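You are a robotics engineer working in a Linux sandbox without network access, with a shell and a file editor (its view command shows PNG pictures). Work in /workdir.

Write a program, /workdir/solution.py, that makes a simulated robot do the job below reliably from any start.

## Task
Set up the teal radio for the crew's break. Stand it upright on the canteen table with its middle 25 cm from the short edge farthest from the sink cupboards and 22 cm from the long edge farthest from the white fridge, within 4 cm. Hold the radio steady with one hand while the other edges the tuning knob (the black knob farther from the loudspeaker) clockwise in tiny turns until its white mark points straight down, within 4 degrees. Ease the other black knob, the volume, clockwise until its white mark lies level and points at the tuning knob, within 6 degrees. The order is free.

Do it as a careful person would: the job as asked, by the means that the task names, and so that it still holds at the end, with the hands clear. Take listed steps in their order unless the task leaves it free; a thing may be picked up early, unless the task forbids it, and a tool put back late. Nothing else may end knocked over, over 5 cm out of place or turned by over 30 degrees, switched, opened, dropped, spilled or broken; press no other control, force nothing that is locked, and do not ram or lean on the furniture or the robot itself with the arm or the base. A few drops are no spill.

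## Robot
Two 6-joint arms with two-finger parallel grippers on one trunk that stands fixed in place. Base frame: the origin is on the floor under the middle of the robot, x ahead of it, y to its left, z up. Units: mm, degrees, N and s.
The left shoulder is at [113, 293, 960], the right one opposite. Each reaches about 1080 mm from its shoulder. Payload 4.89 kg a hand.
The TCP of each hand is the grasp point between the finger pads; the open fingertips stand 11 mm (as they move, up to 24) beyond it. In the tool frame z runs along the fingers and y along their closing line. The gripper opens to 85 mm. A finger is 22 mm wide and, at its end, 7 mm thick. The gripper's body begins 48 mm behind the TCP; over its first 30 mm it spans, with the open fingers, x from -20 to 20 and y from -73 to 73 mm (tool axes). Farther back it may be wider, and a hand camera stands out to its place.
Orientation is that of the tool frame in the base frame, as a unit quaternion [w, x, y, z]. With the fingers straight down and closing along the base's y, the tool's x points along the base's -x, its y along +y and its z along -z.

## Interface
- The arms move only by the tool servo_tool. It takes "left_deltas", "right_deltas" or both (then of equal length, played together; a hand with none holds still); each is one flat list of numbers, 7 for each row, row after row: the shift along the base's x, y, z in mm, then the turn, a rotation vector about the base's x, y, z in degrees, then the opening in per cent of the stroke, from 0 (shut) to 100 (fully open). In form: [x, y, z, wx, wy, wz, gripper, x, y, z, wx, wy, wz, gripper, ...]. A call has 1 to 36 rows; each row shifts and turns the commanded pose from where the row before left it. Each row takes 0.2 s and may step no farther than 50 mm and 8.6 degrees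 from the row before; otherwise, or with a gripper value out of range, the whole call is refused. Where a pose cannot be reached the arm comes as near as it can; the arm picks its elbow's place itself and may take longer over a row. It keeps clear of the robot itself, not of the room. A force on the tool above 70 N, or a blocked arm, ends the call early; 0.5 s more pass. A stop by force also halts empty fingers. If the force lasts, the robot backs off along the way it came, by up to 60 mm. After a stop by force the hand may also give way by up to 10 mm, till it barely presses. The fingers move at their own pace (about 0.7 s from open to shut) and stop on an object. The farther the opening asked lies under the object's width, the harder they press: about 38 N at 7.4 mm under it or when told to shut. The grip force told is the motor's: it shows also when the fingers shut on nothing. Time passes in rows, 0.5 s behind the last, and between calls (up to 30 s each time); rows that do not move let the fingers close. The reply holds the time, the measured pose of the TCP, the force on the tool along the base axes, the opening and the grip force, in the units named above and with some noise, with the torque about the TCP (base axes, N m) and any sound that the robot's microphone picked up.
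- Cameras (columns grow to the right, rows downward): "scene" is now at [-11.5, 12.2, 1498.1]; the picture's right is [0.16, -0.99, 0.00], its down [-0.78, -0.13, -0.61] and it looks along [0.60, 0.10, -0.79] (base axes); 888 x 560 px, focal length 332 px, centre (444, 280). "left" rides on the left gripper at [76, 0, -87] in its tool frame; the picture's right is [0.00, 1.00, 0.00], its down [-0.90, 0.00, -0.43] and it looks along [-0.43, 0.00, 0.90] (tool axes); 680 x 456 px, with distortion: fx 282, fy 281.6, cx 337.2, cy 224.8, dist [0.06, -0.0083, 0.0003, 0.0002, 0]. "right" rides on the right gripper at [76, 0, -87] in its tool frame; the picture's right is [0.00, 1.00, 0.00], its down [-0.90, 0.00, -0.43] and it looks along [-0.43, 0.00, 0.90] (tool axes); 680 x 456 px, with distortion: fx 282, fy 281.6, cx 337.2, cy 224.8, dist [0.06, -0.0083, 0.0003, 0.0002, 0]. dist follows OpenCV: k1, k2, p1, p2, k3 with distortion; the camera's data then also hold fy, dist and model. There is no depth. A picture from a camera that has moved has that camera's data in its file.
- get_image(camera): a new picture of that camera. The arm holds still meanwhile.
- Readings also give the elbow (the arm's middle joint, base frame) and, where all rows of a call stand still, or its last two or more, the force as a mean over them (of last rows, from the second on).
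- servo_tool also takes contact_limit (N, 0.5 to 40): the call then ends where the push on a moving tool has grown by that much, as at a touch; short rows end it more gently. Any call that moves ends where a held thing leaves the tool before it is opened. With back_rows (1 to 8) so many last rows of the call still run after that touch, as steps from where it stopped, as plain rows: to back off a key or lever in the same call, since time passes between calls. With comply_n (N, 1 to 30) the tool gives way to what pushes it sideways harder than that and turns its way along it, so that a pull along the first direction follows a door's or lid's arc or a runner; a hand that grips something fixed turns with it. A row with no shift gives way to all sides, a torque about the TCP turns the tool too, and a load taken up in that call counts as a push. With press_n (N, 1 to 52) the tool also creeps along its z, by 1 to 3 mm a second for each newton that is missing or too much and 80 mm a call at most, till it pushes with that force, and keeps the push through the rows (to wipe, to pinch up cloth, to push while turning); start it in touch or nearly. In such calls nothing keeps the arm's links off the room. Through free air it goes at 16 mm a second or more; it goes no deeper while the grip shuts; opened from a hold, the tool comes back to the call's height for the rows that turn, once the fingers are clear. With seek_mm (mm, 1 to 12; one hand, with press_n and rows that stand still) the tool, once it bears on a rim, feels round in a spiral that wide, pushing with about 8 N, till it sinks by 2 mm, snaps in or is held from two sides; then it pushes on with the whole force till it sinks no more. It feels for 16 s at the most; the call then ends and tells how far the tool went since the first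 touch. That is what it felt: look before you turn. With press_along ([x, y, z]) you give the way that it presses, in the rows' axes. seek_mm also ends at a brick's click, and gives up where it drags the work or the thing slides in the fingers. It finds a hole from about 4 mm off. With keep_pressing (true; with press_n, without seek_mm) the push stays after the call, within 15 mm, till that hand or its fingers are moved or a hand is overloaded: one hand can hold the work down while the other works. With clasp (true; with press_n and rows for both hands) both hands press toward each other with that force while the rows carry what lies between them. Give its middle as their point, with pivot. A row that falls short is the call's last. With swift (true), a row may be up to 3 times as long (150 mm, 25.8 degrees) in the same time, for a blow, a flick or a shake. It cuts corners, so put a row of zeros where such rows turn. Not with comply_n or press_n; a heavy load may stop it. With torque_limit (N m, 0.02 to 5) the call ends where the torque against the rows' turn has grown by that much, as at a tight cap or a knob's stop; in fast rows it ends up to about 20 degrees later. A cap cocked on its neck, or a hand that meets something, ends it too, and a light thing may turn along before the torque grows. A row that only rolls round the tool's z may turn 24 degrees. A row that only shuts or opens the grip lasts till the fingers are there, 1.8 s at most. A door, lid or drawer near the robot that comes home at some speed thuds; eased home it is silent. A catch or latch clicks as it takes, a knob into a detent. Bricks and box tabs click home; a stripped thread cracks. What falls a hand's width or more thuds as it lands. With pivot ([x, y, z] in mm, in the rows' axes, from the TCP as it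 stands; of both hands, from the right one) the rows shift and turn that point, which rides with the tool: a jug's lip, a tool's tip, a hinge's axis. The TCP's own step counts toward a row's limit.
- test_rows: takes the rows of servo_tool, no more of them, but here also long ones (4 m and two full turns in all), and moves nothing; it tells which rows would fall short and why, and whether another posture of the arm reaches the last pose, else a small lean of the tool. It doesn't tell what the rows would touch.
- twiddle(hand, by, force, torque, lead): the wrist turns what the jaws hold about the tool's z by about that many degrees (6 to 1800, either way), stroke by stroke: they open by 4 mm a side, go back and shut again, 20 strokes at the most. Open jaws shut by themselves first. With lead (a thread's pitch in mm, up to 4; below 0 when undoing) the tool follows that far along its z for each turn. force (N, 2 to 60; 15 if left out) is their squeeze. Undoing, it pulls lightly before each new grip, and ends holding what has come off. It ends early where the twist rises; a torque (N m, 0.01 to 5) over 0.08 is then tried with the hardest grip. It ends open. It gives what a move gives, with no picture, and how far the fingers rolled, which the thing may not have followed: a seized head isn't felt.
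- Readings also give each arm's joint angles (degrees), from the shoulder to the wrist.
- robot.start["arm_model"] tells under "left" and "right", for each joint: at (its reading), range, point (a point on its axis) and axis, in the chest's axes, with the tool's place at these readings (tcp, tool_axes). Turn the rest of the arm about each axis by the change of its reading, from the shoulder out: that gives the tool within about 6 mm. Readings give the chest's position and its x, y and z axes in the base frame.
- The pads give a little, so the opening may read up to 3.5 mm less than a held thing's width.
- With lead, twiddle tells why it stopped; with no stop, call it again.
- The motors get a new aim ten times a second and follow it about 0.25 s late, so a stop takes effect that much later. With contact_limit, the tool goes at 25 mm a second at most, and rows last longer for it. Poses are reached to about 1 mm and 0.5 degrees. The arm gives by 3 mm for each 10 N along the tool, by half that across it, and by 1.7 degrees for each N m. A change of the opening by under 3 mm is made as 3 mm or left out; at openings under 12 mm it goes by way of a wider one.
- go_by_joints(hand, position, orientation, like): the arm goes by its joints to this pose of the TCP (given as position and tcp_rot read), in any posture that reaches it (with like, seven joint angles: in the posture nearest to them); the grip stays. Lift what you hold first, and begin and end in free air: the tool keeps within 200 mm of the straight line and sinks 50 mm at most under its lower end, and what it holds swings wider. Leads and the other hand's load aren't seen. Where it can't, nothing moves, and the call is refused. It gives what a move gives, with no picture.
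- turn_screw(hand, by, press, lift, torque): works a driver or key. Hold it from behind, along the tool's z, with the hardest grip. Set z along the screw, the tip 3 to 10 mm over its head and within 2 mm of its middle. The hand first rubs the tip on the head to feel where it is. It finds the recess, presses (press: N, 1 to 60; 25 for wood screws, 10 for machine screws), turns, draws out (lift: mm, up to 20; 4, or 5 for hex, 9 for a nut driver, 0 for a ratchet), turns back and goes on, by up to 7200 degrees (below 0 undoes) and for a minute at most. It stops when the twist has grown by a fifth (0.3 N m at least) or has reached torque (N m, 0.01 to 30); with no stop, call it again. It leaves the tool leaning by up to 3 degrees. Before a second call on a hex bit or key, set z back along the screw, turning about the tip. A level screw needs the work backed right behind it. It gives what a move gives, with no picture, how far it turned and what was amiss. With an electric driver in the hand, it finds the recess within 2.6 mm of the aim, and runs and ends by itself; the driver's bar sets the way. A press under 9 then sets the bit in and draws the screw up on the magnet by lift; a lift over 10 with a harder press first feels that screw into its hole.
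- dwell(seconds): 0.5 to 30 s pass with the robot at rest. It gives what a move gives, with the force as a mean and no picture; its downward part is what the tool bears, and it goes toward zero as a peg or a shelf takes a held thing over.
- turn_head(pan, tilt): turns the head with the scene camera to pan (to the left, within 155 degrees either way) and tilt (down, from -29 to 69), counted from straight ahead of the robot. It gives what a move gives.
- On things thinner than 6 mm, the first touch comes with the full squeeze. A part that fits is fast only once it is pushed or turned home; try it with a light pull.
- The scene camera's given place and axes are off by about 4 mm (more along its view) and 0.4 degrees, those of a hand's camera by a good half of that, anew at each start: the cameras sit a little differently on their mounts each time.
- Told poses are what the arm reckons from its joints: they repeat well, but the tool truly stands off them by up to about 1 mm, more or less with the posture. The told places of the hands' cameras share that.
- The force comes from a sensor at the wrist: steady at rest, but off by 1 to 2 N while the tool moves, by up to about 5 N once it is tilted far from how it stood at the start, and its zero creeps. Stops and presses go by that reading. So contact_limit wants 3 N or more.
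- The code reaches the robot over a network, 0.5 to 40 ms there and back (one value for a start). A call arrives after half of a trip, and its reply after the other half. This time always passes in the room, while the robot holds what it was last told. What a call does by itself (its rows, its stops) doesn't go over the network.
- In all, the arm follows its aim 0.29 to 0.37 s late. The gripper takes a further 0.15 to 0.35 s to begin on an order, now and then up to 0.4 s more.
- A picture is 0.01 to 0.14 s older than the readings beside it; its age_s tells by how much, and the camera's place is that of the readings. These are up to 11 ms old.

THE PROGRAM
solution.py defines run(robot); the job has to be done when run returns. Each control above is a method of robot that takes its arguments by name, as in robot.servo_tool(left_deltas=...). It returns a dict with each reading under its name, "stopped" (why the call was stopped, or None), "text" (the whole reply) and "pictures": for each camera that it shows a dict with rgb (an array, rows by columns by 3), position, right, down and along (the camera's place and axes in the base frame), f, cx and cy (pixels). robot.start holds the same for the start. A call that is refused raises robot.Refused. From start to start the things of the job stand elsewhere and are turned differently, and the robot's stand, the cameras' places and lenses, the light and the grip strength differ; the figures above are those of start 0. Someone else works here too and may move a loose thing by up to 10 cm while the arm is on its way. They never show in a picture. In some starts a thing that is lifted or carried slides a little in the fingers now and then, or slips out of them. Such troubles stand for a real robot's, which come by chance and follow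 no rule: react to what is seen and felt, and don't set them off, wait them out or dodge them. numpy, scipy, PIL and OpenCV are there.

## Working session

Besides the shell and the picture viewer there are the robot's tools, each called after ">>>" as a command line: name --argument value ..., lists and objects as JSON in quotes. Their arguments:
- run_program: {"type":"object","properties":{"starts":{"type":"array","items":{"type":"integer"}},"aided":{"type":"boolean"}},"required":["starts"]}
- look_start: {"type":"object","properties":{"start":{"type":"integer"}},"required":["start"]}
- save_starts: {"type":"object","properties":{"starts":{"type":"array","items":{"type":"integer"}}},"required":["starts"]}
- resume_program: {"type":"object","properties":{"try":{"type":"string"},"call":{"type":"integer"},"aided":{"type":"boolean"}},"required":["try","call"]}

Start 0 reads:
clock: 0.0
left_position: [584.0, 492.6, 986.3]
left_tcp_rot: [0.0, 0.0, 1.0, 0.0]
left_wrist_force: [0.0, 0.0, 0.0]
left_torque: [0.0, 0.0, 0.0]
left_grip_width: 85.2
left_gripper_force: 0.1
left_joint angles: [-22.6, 6.9, 0.0, 106.1, 113.0, 90.0, -22.6]
left_elbow: [110.1, 433.1, 1382.1]
right_position: [556.3, -67.2, 1012.4]
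right_tcp_rot: [0.0, 0.0, 1.0, 0.0]
right_wrist_force: [0.0, 0.0, 0.0]
right_torque: [0.0, 0.0, 0.0]
right_grip_width: 85.2
right_gripper_force: 0.1
right_joint angles: [22.7, 16.3, 0.0, 90.6, 106.8, 90.0, 22.7]
right_elbow: [167.0, -368.0, 1368.2]
chest position: [-0.1, 0.1, 960.0]
chest axes: [[1.0, -0.0002, 0.0], [0.0002, 1.0, 0.0], [0.0, 0.0, 1.0]]
head pan, tilt: [9.3, 52.4]
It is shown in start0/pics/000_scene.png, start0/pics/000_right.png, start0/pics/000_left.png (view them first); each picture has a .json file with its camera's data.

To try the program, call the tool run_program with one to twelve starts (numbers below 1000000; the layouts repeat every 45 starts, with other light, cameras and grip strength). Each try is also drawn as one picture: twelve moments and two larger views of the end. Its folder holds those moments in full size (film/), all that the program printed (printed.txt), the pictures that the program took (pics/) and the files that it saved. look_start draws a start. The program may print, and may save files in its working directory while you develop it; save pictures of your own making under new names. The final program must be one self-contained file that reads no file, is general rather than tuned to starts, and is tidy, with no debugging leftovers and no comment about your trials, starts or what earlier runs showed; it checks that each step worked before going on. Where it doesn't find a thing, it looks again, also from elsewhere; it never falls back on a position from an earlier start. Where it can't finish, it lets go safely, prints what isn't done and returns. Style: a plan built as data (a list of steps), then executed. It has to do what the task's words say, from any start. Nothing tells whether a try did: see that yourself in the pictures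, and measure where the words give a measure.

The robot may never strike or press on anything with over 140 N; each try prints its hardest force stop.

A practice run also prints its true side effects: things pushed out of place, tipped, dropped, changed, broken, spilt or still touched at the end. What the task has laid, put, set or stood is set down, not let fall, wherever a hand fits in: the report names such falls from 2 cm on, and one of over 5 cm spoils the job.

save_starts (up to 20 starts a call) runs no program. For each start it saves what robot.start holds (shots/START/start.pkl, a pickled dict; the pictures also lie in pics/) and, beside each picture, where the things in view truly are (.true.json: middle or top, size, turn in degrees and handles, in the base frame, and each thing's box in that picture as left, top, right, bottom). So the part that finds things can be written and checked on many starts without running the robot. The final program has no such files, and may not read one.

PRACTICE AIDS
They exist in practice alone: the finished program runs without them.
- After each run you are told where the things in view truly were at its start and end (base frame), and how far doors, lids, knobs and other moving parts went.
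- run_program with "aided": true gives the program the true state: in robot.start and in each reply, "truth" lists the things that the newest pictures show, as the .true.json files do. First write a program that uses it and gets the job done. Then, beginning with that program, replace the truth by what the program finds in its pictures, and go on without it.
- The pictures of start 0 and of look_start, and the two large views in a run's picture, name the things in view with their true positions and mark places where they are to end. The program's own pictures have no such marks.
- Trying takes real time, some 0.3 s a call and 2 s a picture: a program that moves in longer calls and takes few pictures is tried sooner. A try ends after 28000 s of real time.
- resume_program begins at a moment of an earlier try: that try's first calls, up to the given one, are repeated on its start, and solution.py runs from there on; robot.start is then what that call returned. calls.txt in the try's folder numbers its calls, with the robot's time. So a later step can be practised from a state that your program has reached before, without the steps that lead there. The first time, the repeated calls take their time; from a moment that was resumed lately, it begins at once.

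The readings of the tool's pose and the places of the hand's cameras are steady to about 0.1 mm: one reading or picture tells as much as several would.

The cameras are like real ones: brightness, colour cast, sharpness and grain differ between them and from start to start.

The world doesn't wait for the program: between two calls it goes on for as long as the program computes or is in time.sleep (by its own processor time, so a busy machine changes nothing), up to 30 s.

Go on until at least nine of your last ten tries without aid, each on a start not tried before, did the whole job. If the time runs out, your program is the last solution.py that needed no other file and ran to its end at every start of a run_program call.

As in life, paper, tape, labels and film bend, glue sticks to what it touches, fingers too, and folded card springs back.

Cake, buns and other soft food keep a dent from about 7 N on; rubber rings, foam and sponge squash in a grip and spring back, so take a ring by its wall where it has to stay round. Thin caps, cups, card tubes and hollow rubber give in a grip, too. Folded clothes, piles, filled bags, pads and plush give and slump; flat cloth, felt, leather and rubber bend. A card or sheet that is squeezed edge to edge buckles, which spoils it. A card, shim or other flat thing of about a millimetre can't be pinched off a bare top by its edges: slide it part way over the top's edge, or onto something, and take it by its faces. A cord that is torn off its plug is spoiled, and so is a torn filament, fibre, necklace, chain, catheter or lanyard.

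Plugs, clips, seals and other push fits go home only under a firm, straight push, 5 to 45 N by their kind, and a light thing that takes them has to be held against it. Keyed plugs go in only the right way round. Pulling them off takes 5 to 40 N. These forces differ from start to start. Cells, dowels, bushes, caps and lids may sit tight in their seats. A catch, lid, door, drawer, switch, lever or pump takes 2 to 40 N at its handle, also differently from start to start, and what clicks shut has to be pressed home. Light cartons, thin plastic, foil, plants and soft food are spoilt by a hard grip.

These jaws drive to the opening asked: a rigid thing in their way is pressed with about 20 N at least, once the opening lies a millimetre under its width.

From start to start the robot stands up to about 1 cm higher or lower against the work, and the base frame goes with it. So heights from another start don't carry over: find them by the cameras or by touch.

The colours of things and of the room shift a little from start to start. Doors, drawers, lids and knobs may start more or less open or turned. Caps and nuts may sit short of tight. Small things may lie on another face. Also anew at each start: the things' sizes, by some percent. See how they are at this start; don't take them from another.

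```bash
cd /workdir; ls -laR . | head -50; cat start0/pics/*.json; nproc; free -g; python3 -V; python3 -c "import cv2, scipy, numpy; print(cv2.__version__, scipy.__version__, numpy.__version__)"; pip list 2>/dev/null
```

```text
.:
total 16
drwxr-xr-x  4 agent agent 4096 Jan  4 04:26 .
drwxr-xr-x 22 root  root  4096 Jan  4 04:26 ..
drwxr-xr-x  2 agent agent 4096 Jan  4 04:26 pics
drwxr-xr-x  3 agent agent 4096 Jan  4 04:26 start0

./pics:
total 8
drwxr-xr-x 2 agent agent 4096 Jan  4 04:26 .
drwxr-xr-x 4 agent agent 4096 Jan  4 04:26 ..

./start0:
total 12
drwxr-xr-x 3 agent agent 4096 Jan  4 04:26 .
drwxr-xr-x 4 agent agent 4096 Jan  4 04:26 ..
drwxr-xr-x 2 agent agent 4096 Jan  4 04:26 pics

./start0/pics:
total 1440
drwxr-xr-x 2 agent agent   4096 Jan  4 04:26 .
drwxr-xr-x 3 agent agent   4096 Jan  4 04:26 ..
-rw-r--r-- 1 agent agent    267 Jan  1  1970 000_left.json
-rw-r--r-- 1 agent agent 395749 Jan  1  1970 000_left.png
-rw-r--r-- 1 agent agent    267 Jan  1  1970 000_right.json
-rw-r--r-- 1 agent agent 417498 Jan  1  1970 000_right.png
-rw-r--r-- 1 agent agent    195 Jan  1  1970 000_scene.json
-rw-r--r-- 1 agent agent 635196 Jan  1  1970 000_scene.png
{"position": [508.6, 492.6, 1072.4], "right": [0.0003, 1.0, 0.0001], "down": [0.9031, -0.0002, 0.4295], "along": [0.4295, -0.0, -0.9031], "f": 282.0, "cx": 337.2, "cy": 224.8, "fy": 281.6, "dist": [0.06, -0.0083, 0.0003, 0.0002, 0], "model": "radial", "age_s": 0.034}{"position": [481.9, -66.2, 1099.3], "right": [0.0005, 1.0, 0.0019], "down": [0.903, -0.0013, 0.4296], "along": [0.4296, 0.0015, -0.903], "f": 282.0, "cx": 337.2, "cy": 224.8, "fy": 281.6, "dist": [0.06, -0.0083, 0.0003, 0.0002, 0], "model": "radial", "age_s": 0.035}{"position": [-11.5, 12.2, 1498.1], "right": [0.1612, -0.9869, 0.0], "down": [-0.7814, -0.1276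, -0.6108], "along": [0.6028, 0.0984, -0.7918], "f": 331.6, "cx": 444.0, "cy": 280.0, "age_s": 0.027}2
               total        used        free      shared  buff/cache   available
Mem:               3           0           3           0           0           3
Swap:              0           0           0
Python 3.13.15
4.12.0 1.16.1 2.3.5
```

View /workdir/start0/pics/000_scene.png

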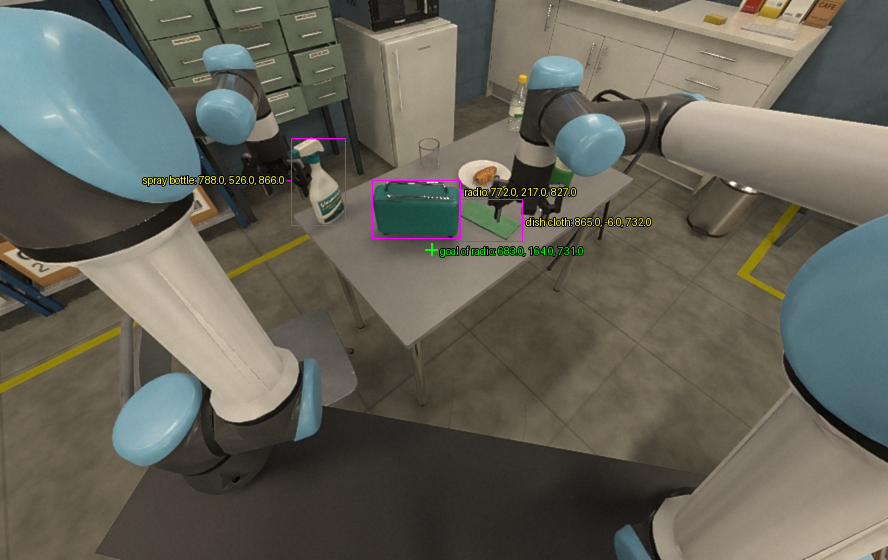

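View /workdir/start0/pics/000_right.png

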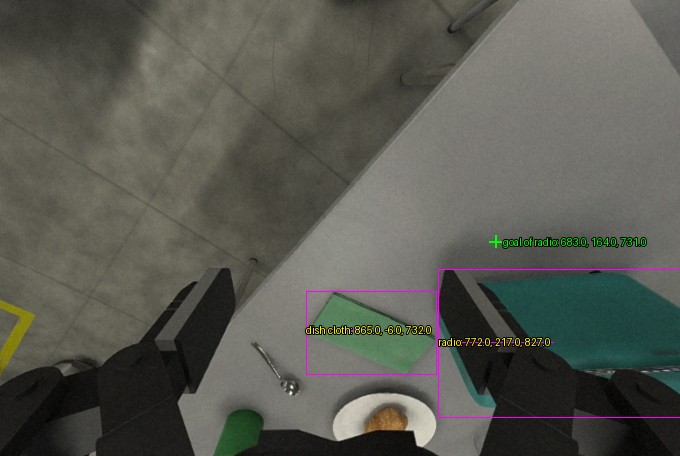

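View /workdir/start0/pics/000_left.png

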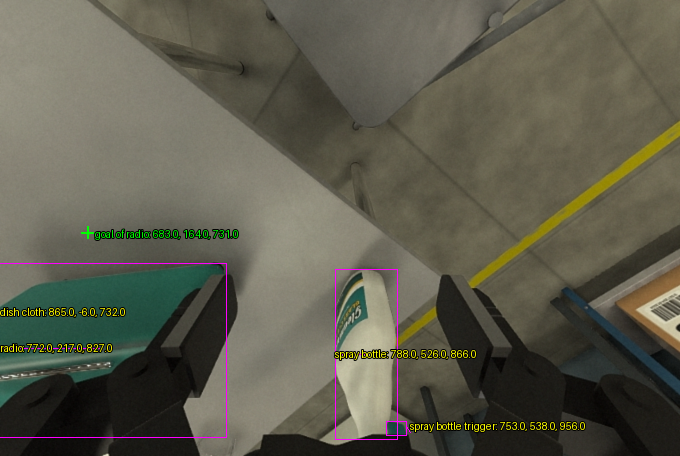

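>>> save_starts --starts '[0,1,2,3,4,5,6,7,8,9,10,11,12,13,14,15,16,17,18,19]'

```text
shots/0: start.pkl, pics/000_scene.true.json, pics/000_right.true.json, pics/000_left.true.json
shots/1: start.pkl, pics/000_scene.true.json, pics/000_right.true.json, pics/000_left.true.json
shots/2: start.pkl, pics/000_scene.true.json, pics/000_right.true.json, pics/000_left.true.json
shots/3: start.pkl, pics/000_scene.true.json, pics/000_right.true.json, pics/000_left.true.json
shots/4: start.pkl, pics/000_scene.true.json, pics/000_right.true.json, pics/000_left.true.json
shots/5: start.pkl, pics/000_scene.true.json, pics/000_right.true.json, pics/000_left.true.json
shots/6: start.pkl, pics/000_scene.true.json, pics/000_right.true.json, pics/000_left.true.json
shots/7: start.pkl, pics/000_scene.true.json, pics/000_right.true.json, pics/000_left.true.json
shots/8: start.pkl, pics/000_scene.true.json, pics/000_right.true.json, pics/000_left.true.json
shots/9: start.pkl, pics/000_scene.true.json, pics/000_right.true.json, pics/000_left.true.json
shots/10: start.pkl, pics/000_scene.true.json, pics/000_right.true.json, pics/000_left.true.json
shots/11: start.pkl, pics/000_scene.true.json, pics/000_right.true.json, pics/000_left.true.json
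shots/12: start.pkl, pics/000_scene.true.json, pics/000_right.true.json, pics/000_left.true.json
shots/13: start.pkl, pics/000_scene.true.json, pics/000_right.true.json, pics/000_left.true.json
shots/14: start.pkl, pics/000_scene.true.json, pics/000_right.true.json, pics/000_left.true.json
shots/15: start.pkl, pics/000_scene.true.json, pics/000_right.true.json, pics/000_left.true.json
shots/16: start.pkl, pics/000_scene.true.json, pics/000_right.true.json, pics/000_left.true.json
shots/17: start.pkl, pics/000_scene.true.json, pics/000_right.true.json, pics/000_left.true.json
shots/18: start.pkl, pics/000_scene.true.json, pics/000_right.true.json, pics/000_left.true.json
shots/19: start.pkl, pics/000_scene.true.json, pics/000_right.true.json, pics/000_left.true.json
```

```bash
cd /workdir; ls shots/0 shots/0/pics; cat shots/0/pics/000_scene.true.json; echo; python3 -c "
import pickle
s=pickle.load(open('shots/0/start.pkl','rb'))
for k,v in s.items():
    if k=='pictures':
        for c,p in v.items(): print(c,{a:(b if a!='rgb' else b.shape) for a,b in p.items()})
    else: print(k,':',v)
"
python3 -c "
from PIL import Image
for k in range(0,20,4):
    im=Image.new('RGB',(888*2,560*2))
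    for i in range(4):
        im.paste(Image.open(f'shots/{k+i}/pics/000_scene.png'),((i%2)*888,(i//2)*560))
    im.save(f'/tmp/m{k}.png')
"
```

```text
shots/0:
pics
start.pkl

shots/0/pics:
000_left.json
000_left.png
000_left.true.json
000_right.json
000_right.png
000_right.true.json
000_scene.json
000_scene.png
000_scene.true.json
{"time_s": 0.0, "things": [{"name": "radio", "centre": [772.0, 217.0, 827.0], "size": [260.0, 86.0, 192.0], "yaw": 97.0, "tilt": 0, "foot_top_z": [731.0, 923.0], "handles": [[772.0, 217.0, 915.0]], "box": [372, 180, 460, 238]}, {"name": "canteen table top", "top": [984.0, 58.0, 731.0], "size": [1084.0, 634.0], "yaw": -40.0}, {"name": "spray bottle trigger", "centre": [753.0, 538.0, 956.0], "handles": [[747.0, 540.0, 951.0]], "moves": "turns", "axis": [-0.34, -0.94, 0.0], "pivot": [757.0, 537.0, 979.0], "now": -0.0, "shut_open": [0.0, 20.0]}, {"name": "spray bottle", "centre": [788.0, 526.0, 866.0], "size": [111.0, 58.0, 270.0], "yaw": -20.0, "tilt": 0, "foot_top_z": [731.0, 1001.0], "box": [291, 138, 345, 225]}, {"name": "dish cloth", "centre": [865.0, -6.0, 732.0], "corners": [[958.0, 59.0, 731.0], [869.0, 104.0, 731.0], [774.0, -72.0, 731.0], [862.0, -118.0, 732.0]], "top_z": 737.0, "own_corners": [[774.0, -72.0, 731.0], [775.0, -72.0, 733.0], [871.0, 102.0, 732.0], [869.0, 104.0, 731.0]], "lies_open": 0.52, "box": [459, 199, 522, 241]}]}
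stopped : None
text : clock: 0.0
left_position: [584.0, 492.6, 986.3]
left_tcp_rot: [0.0, 0.0, 1.0, 0.0]
left_wrist_force: [0.0, 0.0, 0.0]
left_torque: [0.0, 0.0, 0.0]
left_grip_width: 85.2
left_gripper_force: 0.1
left_joint angles: [-22.6, 6.9, 0.0, 106.1, 113.0, 90.0, -22.6]
left_elbow: [110.1, 433.1, 1382.1]
right_position: [556.3, -67.2, 1012.4]
right_tcp_rot: [0.0, 0.0, 1.0, 0.0]
right_wrist_force: [0.0, 0.0, 0.0]
right_torque: [0.0, 0.0, 0.0]
right_grip_width: 85.2
right_gripper_force: 0.1
right_joint angles: [22.7, 16.3, 0.0, 90.6, 106.8, 90.0, 22.7]
right_elbow: [167.0, -368.0, 1368.2]
chest position: [-0.1, 0.1, 960.0]
chest axes: [[1.0, -0.0002, 0.0], [0.0002, 1.0, 0.0], [0.0, 0.0, 1.0]]
head pan, tilt: [9.3, 52.4]
clock : 0.0
left_position : [584.0, 492.6, 986.3]
left_tcp_rot : [0.0, 0.0, 1.0, 0.0]
left_wrist_force : [0.0, 0.0, 0.0]
left_torque : [0.0, 0.0, 0.0]
left_grip_width : 85.2
left_gripper_force : 0.1
left_joint angles : [-22.6, 6.9, 0.0, 106.1, 113.0, 90.0, -22.6]
left_elbow : [110.1, 433.1, 1382.1]
right_position : [556.3, -67.2, 1012.4]
right_tcp_rot : [0.0, 0.0, 1.0, 0.0]
right_wrist_force : [0.0, 0.0, 0.0]
right_torque : [0.0, 0.0, 0.0]
right_grip_width : 85.2
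right_gripper_force : 0.1
right_joint angles : [22.7, 16.3, 0.0, 90.6, 106.8, 90.0, 22.7]
right_elbow : [167.0, -368.0, 1368.2]
chest position : [-0.1, 0.1, 960.0]
chest axes : [[1.0, -0.0002, 0.0], [0.0002, 1.0, 0.0], [0.0, 0.0, 1.0]]
head pan, tilt : [9.3, 52.4]
scene {'position': array([ -11.5,   12.2, 1498.1]), 'right': array([ 0.1612, -0.9869,  0.    ]), 'down': array([-0.7814, -0.1276, -0.6108]), 'along': array([ 0.6028,  0.0984, -0.7918]), 'f': 331.6, 'cx': 444.0, 'cy': 280.0, 'age_s': 0.027, 'rgb': (560, 888, 3)}
right {'position': array([ 481.9,  -66.2, 1099.3]), 'right': array([5.0e-04, 1.0e+00, 1.9e-03]), 'down': array([ 0.903 , -0.0013,  0.4296]), 'along': array([ 0.4296,  0.0015, -0.903 ]), 'f': 282.0, 'cx': 337.2, 'cy': 224.8, 'fy': 281.6, 'dist': array([ 0.06  , -0.0083,  0.0003,  0.0002,  0.    ]), 'model': 'radial', 'age_s': 0.035, 'rgb': (456, 680, 3)}
left {'position': array([ 508.6,  492.6, 1072.4]), 'right': array([3.e-04, 1.e+00, 1.e-04]), 'down': array([ 9.031e-01, -2.000e-04,  4.295e-01]), 'along': array([ 0.4295, -0.    , -0.9031]), 'f': 282.0, 'cx': 337.2, 'cy': 224.8, 'fy': 281.6, 'dist': array([ 0.06  , -0.0083,  0.0003,  0.0002,  0.    ]), 'model': 'radial', 'age_s': 0.034, 'rgb': (456, 680, 3)}
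arm_model : {'left': {'at': [-22.57, 6.92, 0.0, 106.12, 112.99, 89.97, -22.6], 'range': [[-170.0, 170.0], [-95.0, 112.0], [0.0, 0.0], [2.0, 164.0], [-66.0, 273.0], [-170.0, 170.0], [-175.0, 175.0]], 'point': [[60.0, 420.0, 0.0], [113.0, 292.6, 0.0], [113.0, 292.6, 0.0], [110.0, 433.2, 421.9], [443.1, 571.7, 268.5], [491.8, 454.4, 268.5], [584.1, 492.7, 168.4]], 'axis': [[0.0, 0.0, -1.0], [-0.3839, 0.9234, 0.0], [0.0, 0.0, 0.0], [-0.3839, 0.9234, 0.0], [0.3839, -0.9234, 0.0], [0.9234, 0.3839, -0.0009], [0.0006, 0.0008, 1.0]], 'slides': [False, False, False, False, False, False, False], 'tcp': [584.0, 492.6, 26.4], 'tool_axes': [[-1.0, 0.0004, 0.0006], [0.0004, 1.0, -0.0008], [-0.0006, -0.0008, -1.0]]}, 'right': {'at': [22.68, 16.27, 0.0, 90.55, 106.81, 89.95, 22.7], 'range': [[-170.0, 170.0], [-95.0, 112.0], [0.0, 0.0], [2.0, 164.0], [-66.0, 273.0], [-170.0, 170.0], [-175.0, 175.0]], 'point': [[60.0, -420.0, 0.0], [6.8, -292.7, 0.0], [6.8, -292.7, 0.0], [167.2, -367.6, 408.0], [513.4, -223.0, 294.5], [464.4, -105.8, 294.5], [556.6, -67.2, 194.5]], 'axis': [[0.0, 0.0, 1.0], [-0.3856, 0.9227, 0.0], [0.0, 0.0, 0.0], [-0.3856, 0.9227, 0.0], [0.3856, -0.9227, 0.0], [-0.9227, -0.3856, 0.0003], [-0.0006, 0.0006, -1.0]], 'slides': [False, False, False, False, False, False, False], 'tcp': [556.5, -67.1, 52.4], 'tool_axes': [[-1.0, 0.0003, 0.0006], [0.0004, 1.0, 0.0006], [-0.0006, 0.0006, -1.0]]}}
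```

View /tmp/m0.png

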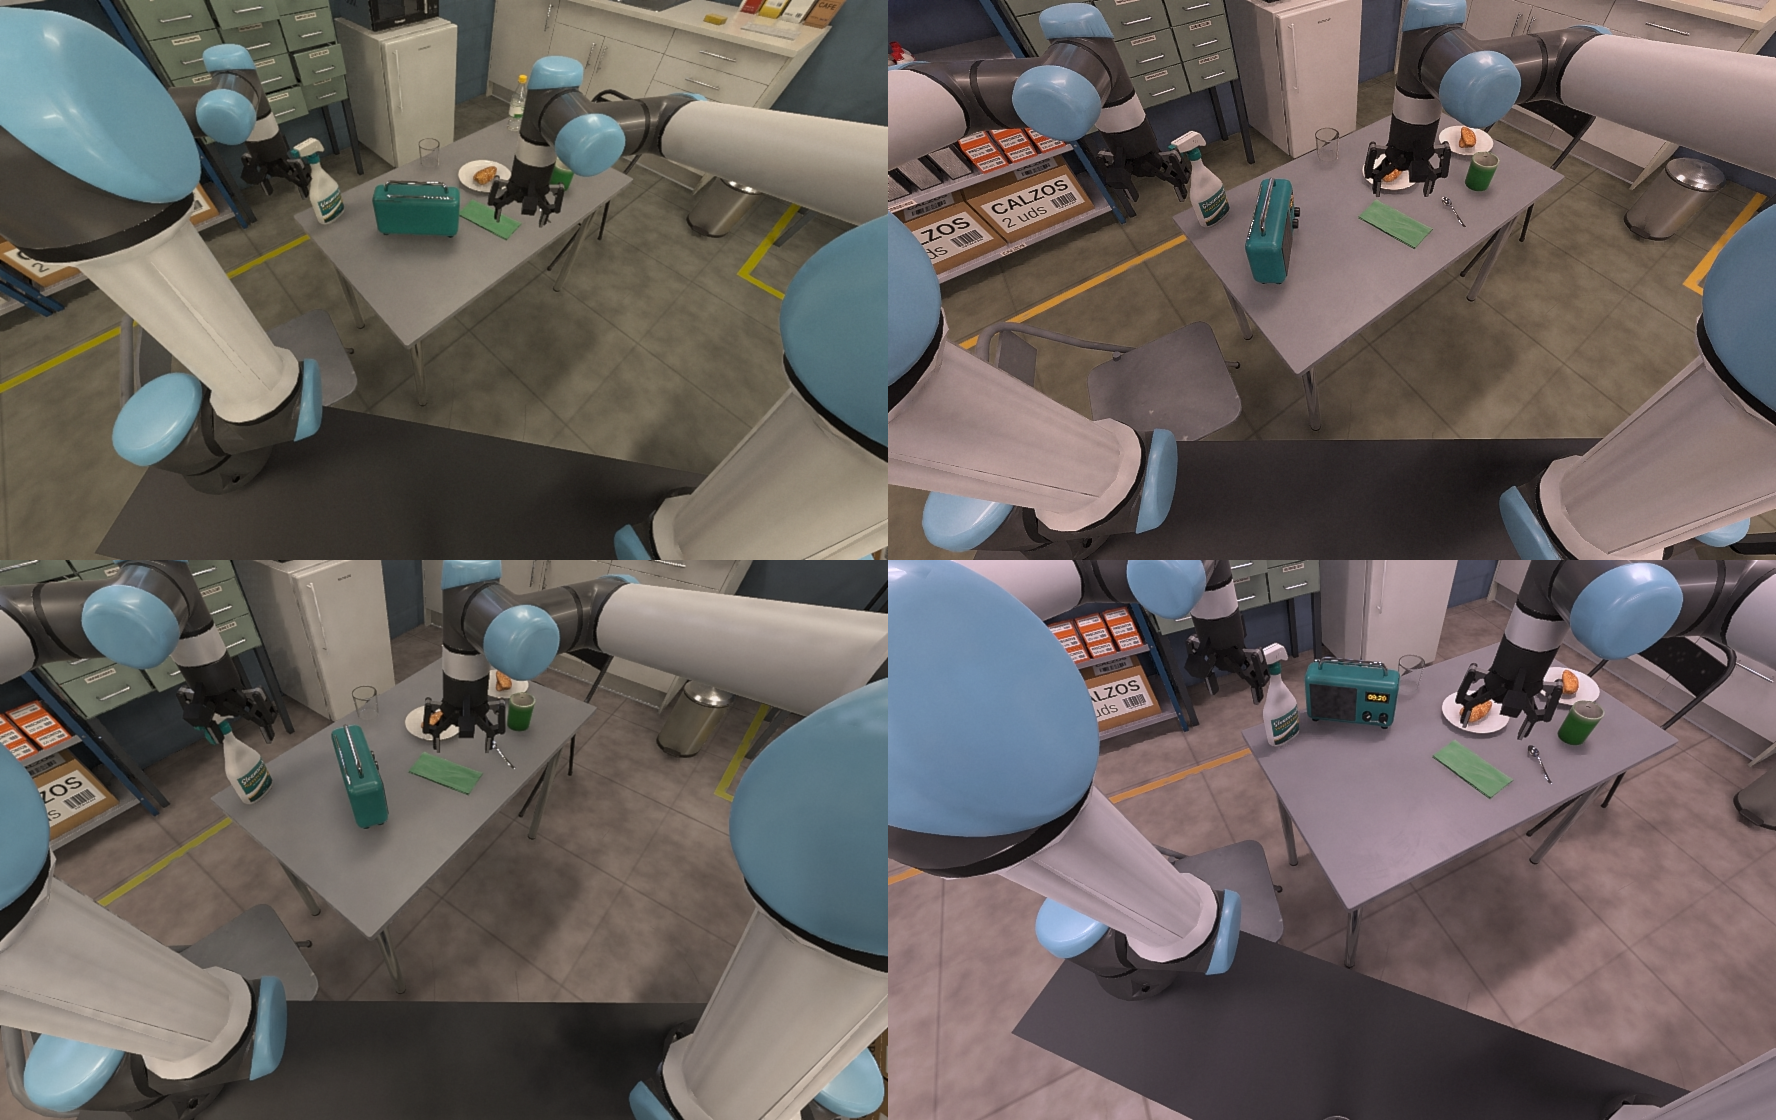

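View /tmp/m4.png

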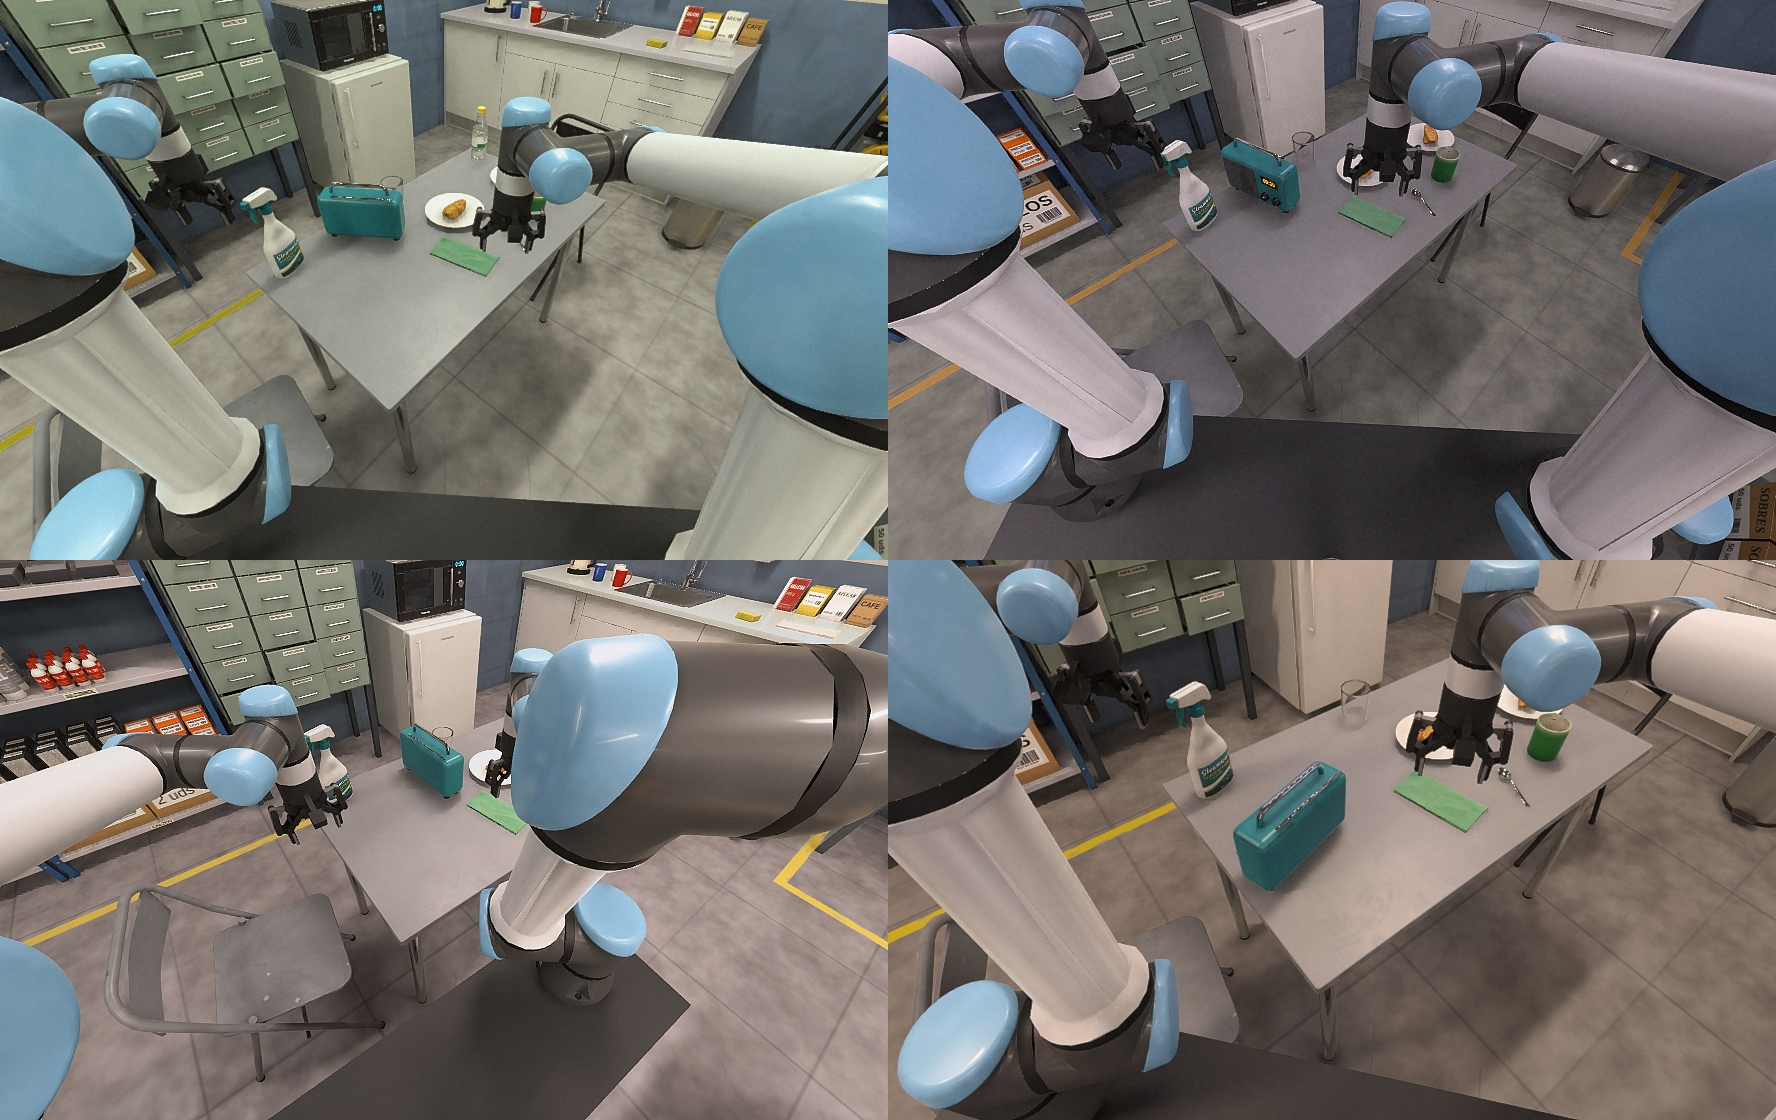

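View /tmp/m8.png

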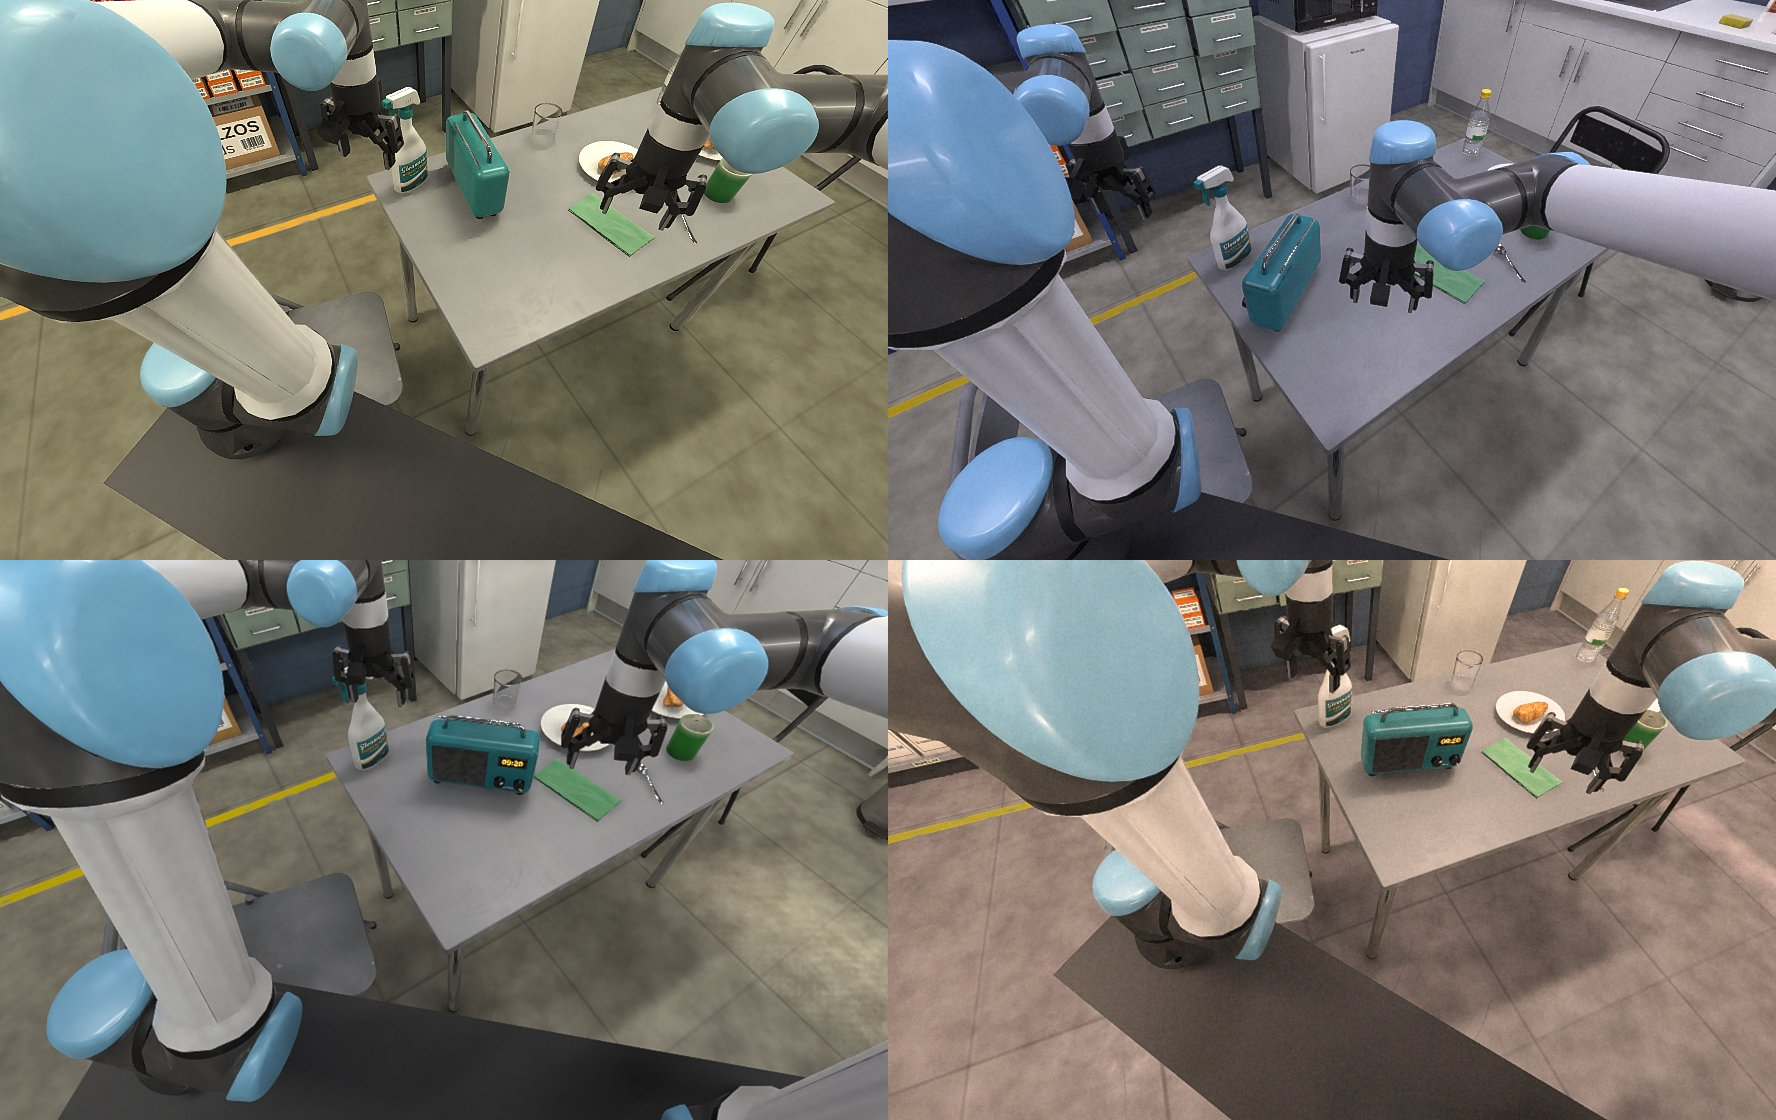

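>>> save_starts --starts '[20,21,22,23,24,25,26,27,28,29,30,31,32,33,34,35,36,37,38,39]'

```text
shots/20: start.pkl, pics/000_scene.true.json, pics/000_right.true.json, pics/000_left.true.json
shots/21: start.pkl, pics/000_scene.true.json, pics/000_right.true.json, pics/000_left.true.json
shots/22: start.pkl, pics/000_scene.true.json, pics/000_right.true.json, pics/000_left.true.json
shots/23: start.pkl, pics/000_scene.true.json, pics/000_right.true.json, pics/000_left.true.json
shots/24: start.pkl, pics/000_scene.true.json, pics/000_right.true.json, pics/000_left.true.json
shots/25: start.pkl, pics/000_scene.true.json, pics/000_right.true.json, pics/000_left.true.json
shots/26: start.pkl, pics/000_scene.true.json, pics/000_right.true.json, pics/000_left.true.json
shots/27: start.pkl, pics/000_scene.true.json, pics/000_right.true.json, pics/000_left.true.json
shots/28: start.pkl, pics/000_scene.true.json, pics/000_right.true.json, pics/000_left.true.json
shots/29: start.pkl, pics/000_scene.true.json, pics/000_right.true.json, pics/000_left.true.json
shots/30: start.pkl, pics/000_scene.true.json, pics/000_right.true.json, pics/000_left.true.json
shots/31: start.pkl, pics/000_scene.true.json, pics/000_right.true.json, pics/000_left.true.json
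shots/32: start.pkl, pics/000_scene.true.json, pics/000_right.true.json, pics/000_left.true.json
shots/33: start.pkl, pics/000_scene.true.json, pics/000_right.true.json, pics/000_left.true.json
shots/34: start.pkl, pics/000_scene.true.json, pics/000_right.true.json, pics/000_left.true.json
shots/35: start.pkl, pics/000_scene.true.json, pics/000_right.true.json, pics/000_left.true.json
shots/36: start.pkl, pics/000_scene.true.json, pics/000_right.true.json, pics/000_left.true.json
shots/37: start.pkl, pics/000_scene.true.json, pics/000_right.true.json, pics/000_left.true.json
shots/38: start.pkl, pics/000_scene.true.json, pics/000_right.true.json, pics/000_left.true.json
shots/39: start.pkl, pics/000_scene.true.json, pics/000_right.true.json, pics/000_left.true.json
```

>>> save_starts --starts '[40,41,42,43,44,45,46,47,48,49,50,51]'

```text
shots/40: start.pkl, pics/000_scene.true.json, pics/000_right.true.json, pics/000_left.true.json
shots/41: start.pkl, pics/000_scene.true.json, pics/000_right.true.json, pics/000_left.true.json
shots/42: start.pkl, pics/000_scene.true.json, pics/000_right.true.json, pics/000_left.true.json
shots/43: start.pkl, pics/000_scene.true.json, pics/000_right.true.json, pics/000_left.true.json
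shots/44: start.pkl, pics/000_scene.true.json, pics/000_right.true.json, pics/000_left.true.json
shots/45: start.pkl, pics/000_scene.true.json, pics/000_right.true.json, pics/000_left.true.json
shots/46: start.pkl, pics/000_scene.true.json, pics/000_right.true.json, pics/000_left.true.json
shots/47: start.pkl, pics/000_scene.true.json, pics/000_right.true.json, pics/000_left.true.json
shots/48: start.pkl, pics/000_scene.true.json, pics/000_right.true.json, pics/000_left.true.json
shots/49: start.pkl, pics/000_scene.true.json, pics/000_right.true.json, pics/000_left.true.json
shots/50: start.pkl, pics/000_scene.true.json, pics/000_right.true.json, pics/000_left.true.json
shots/51: start.pkl, pics/000_scene.true.json, pics/000_right.true.json, pics/000_left.true.json
```

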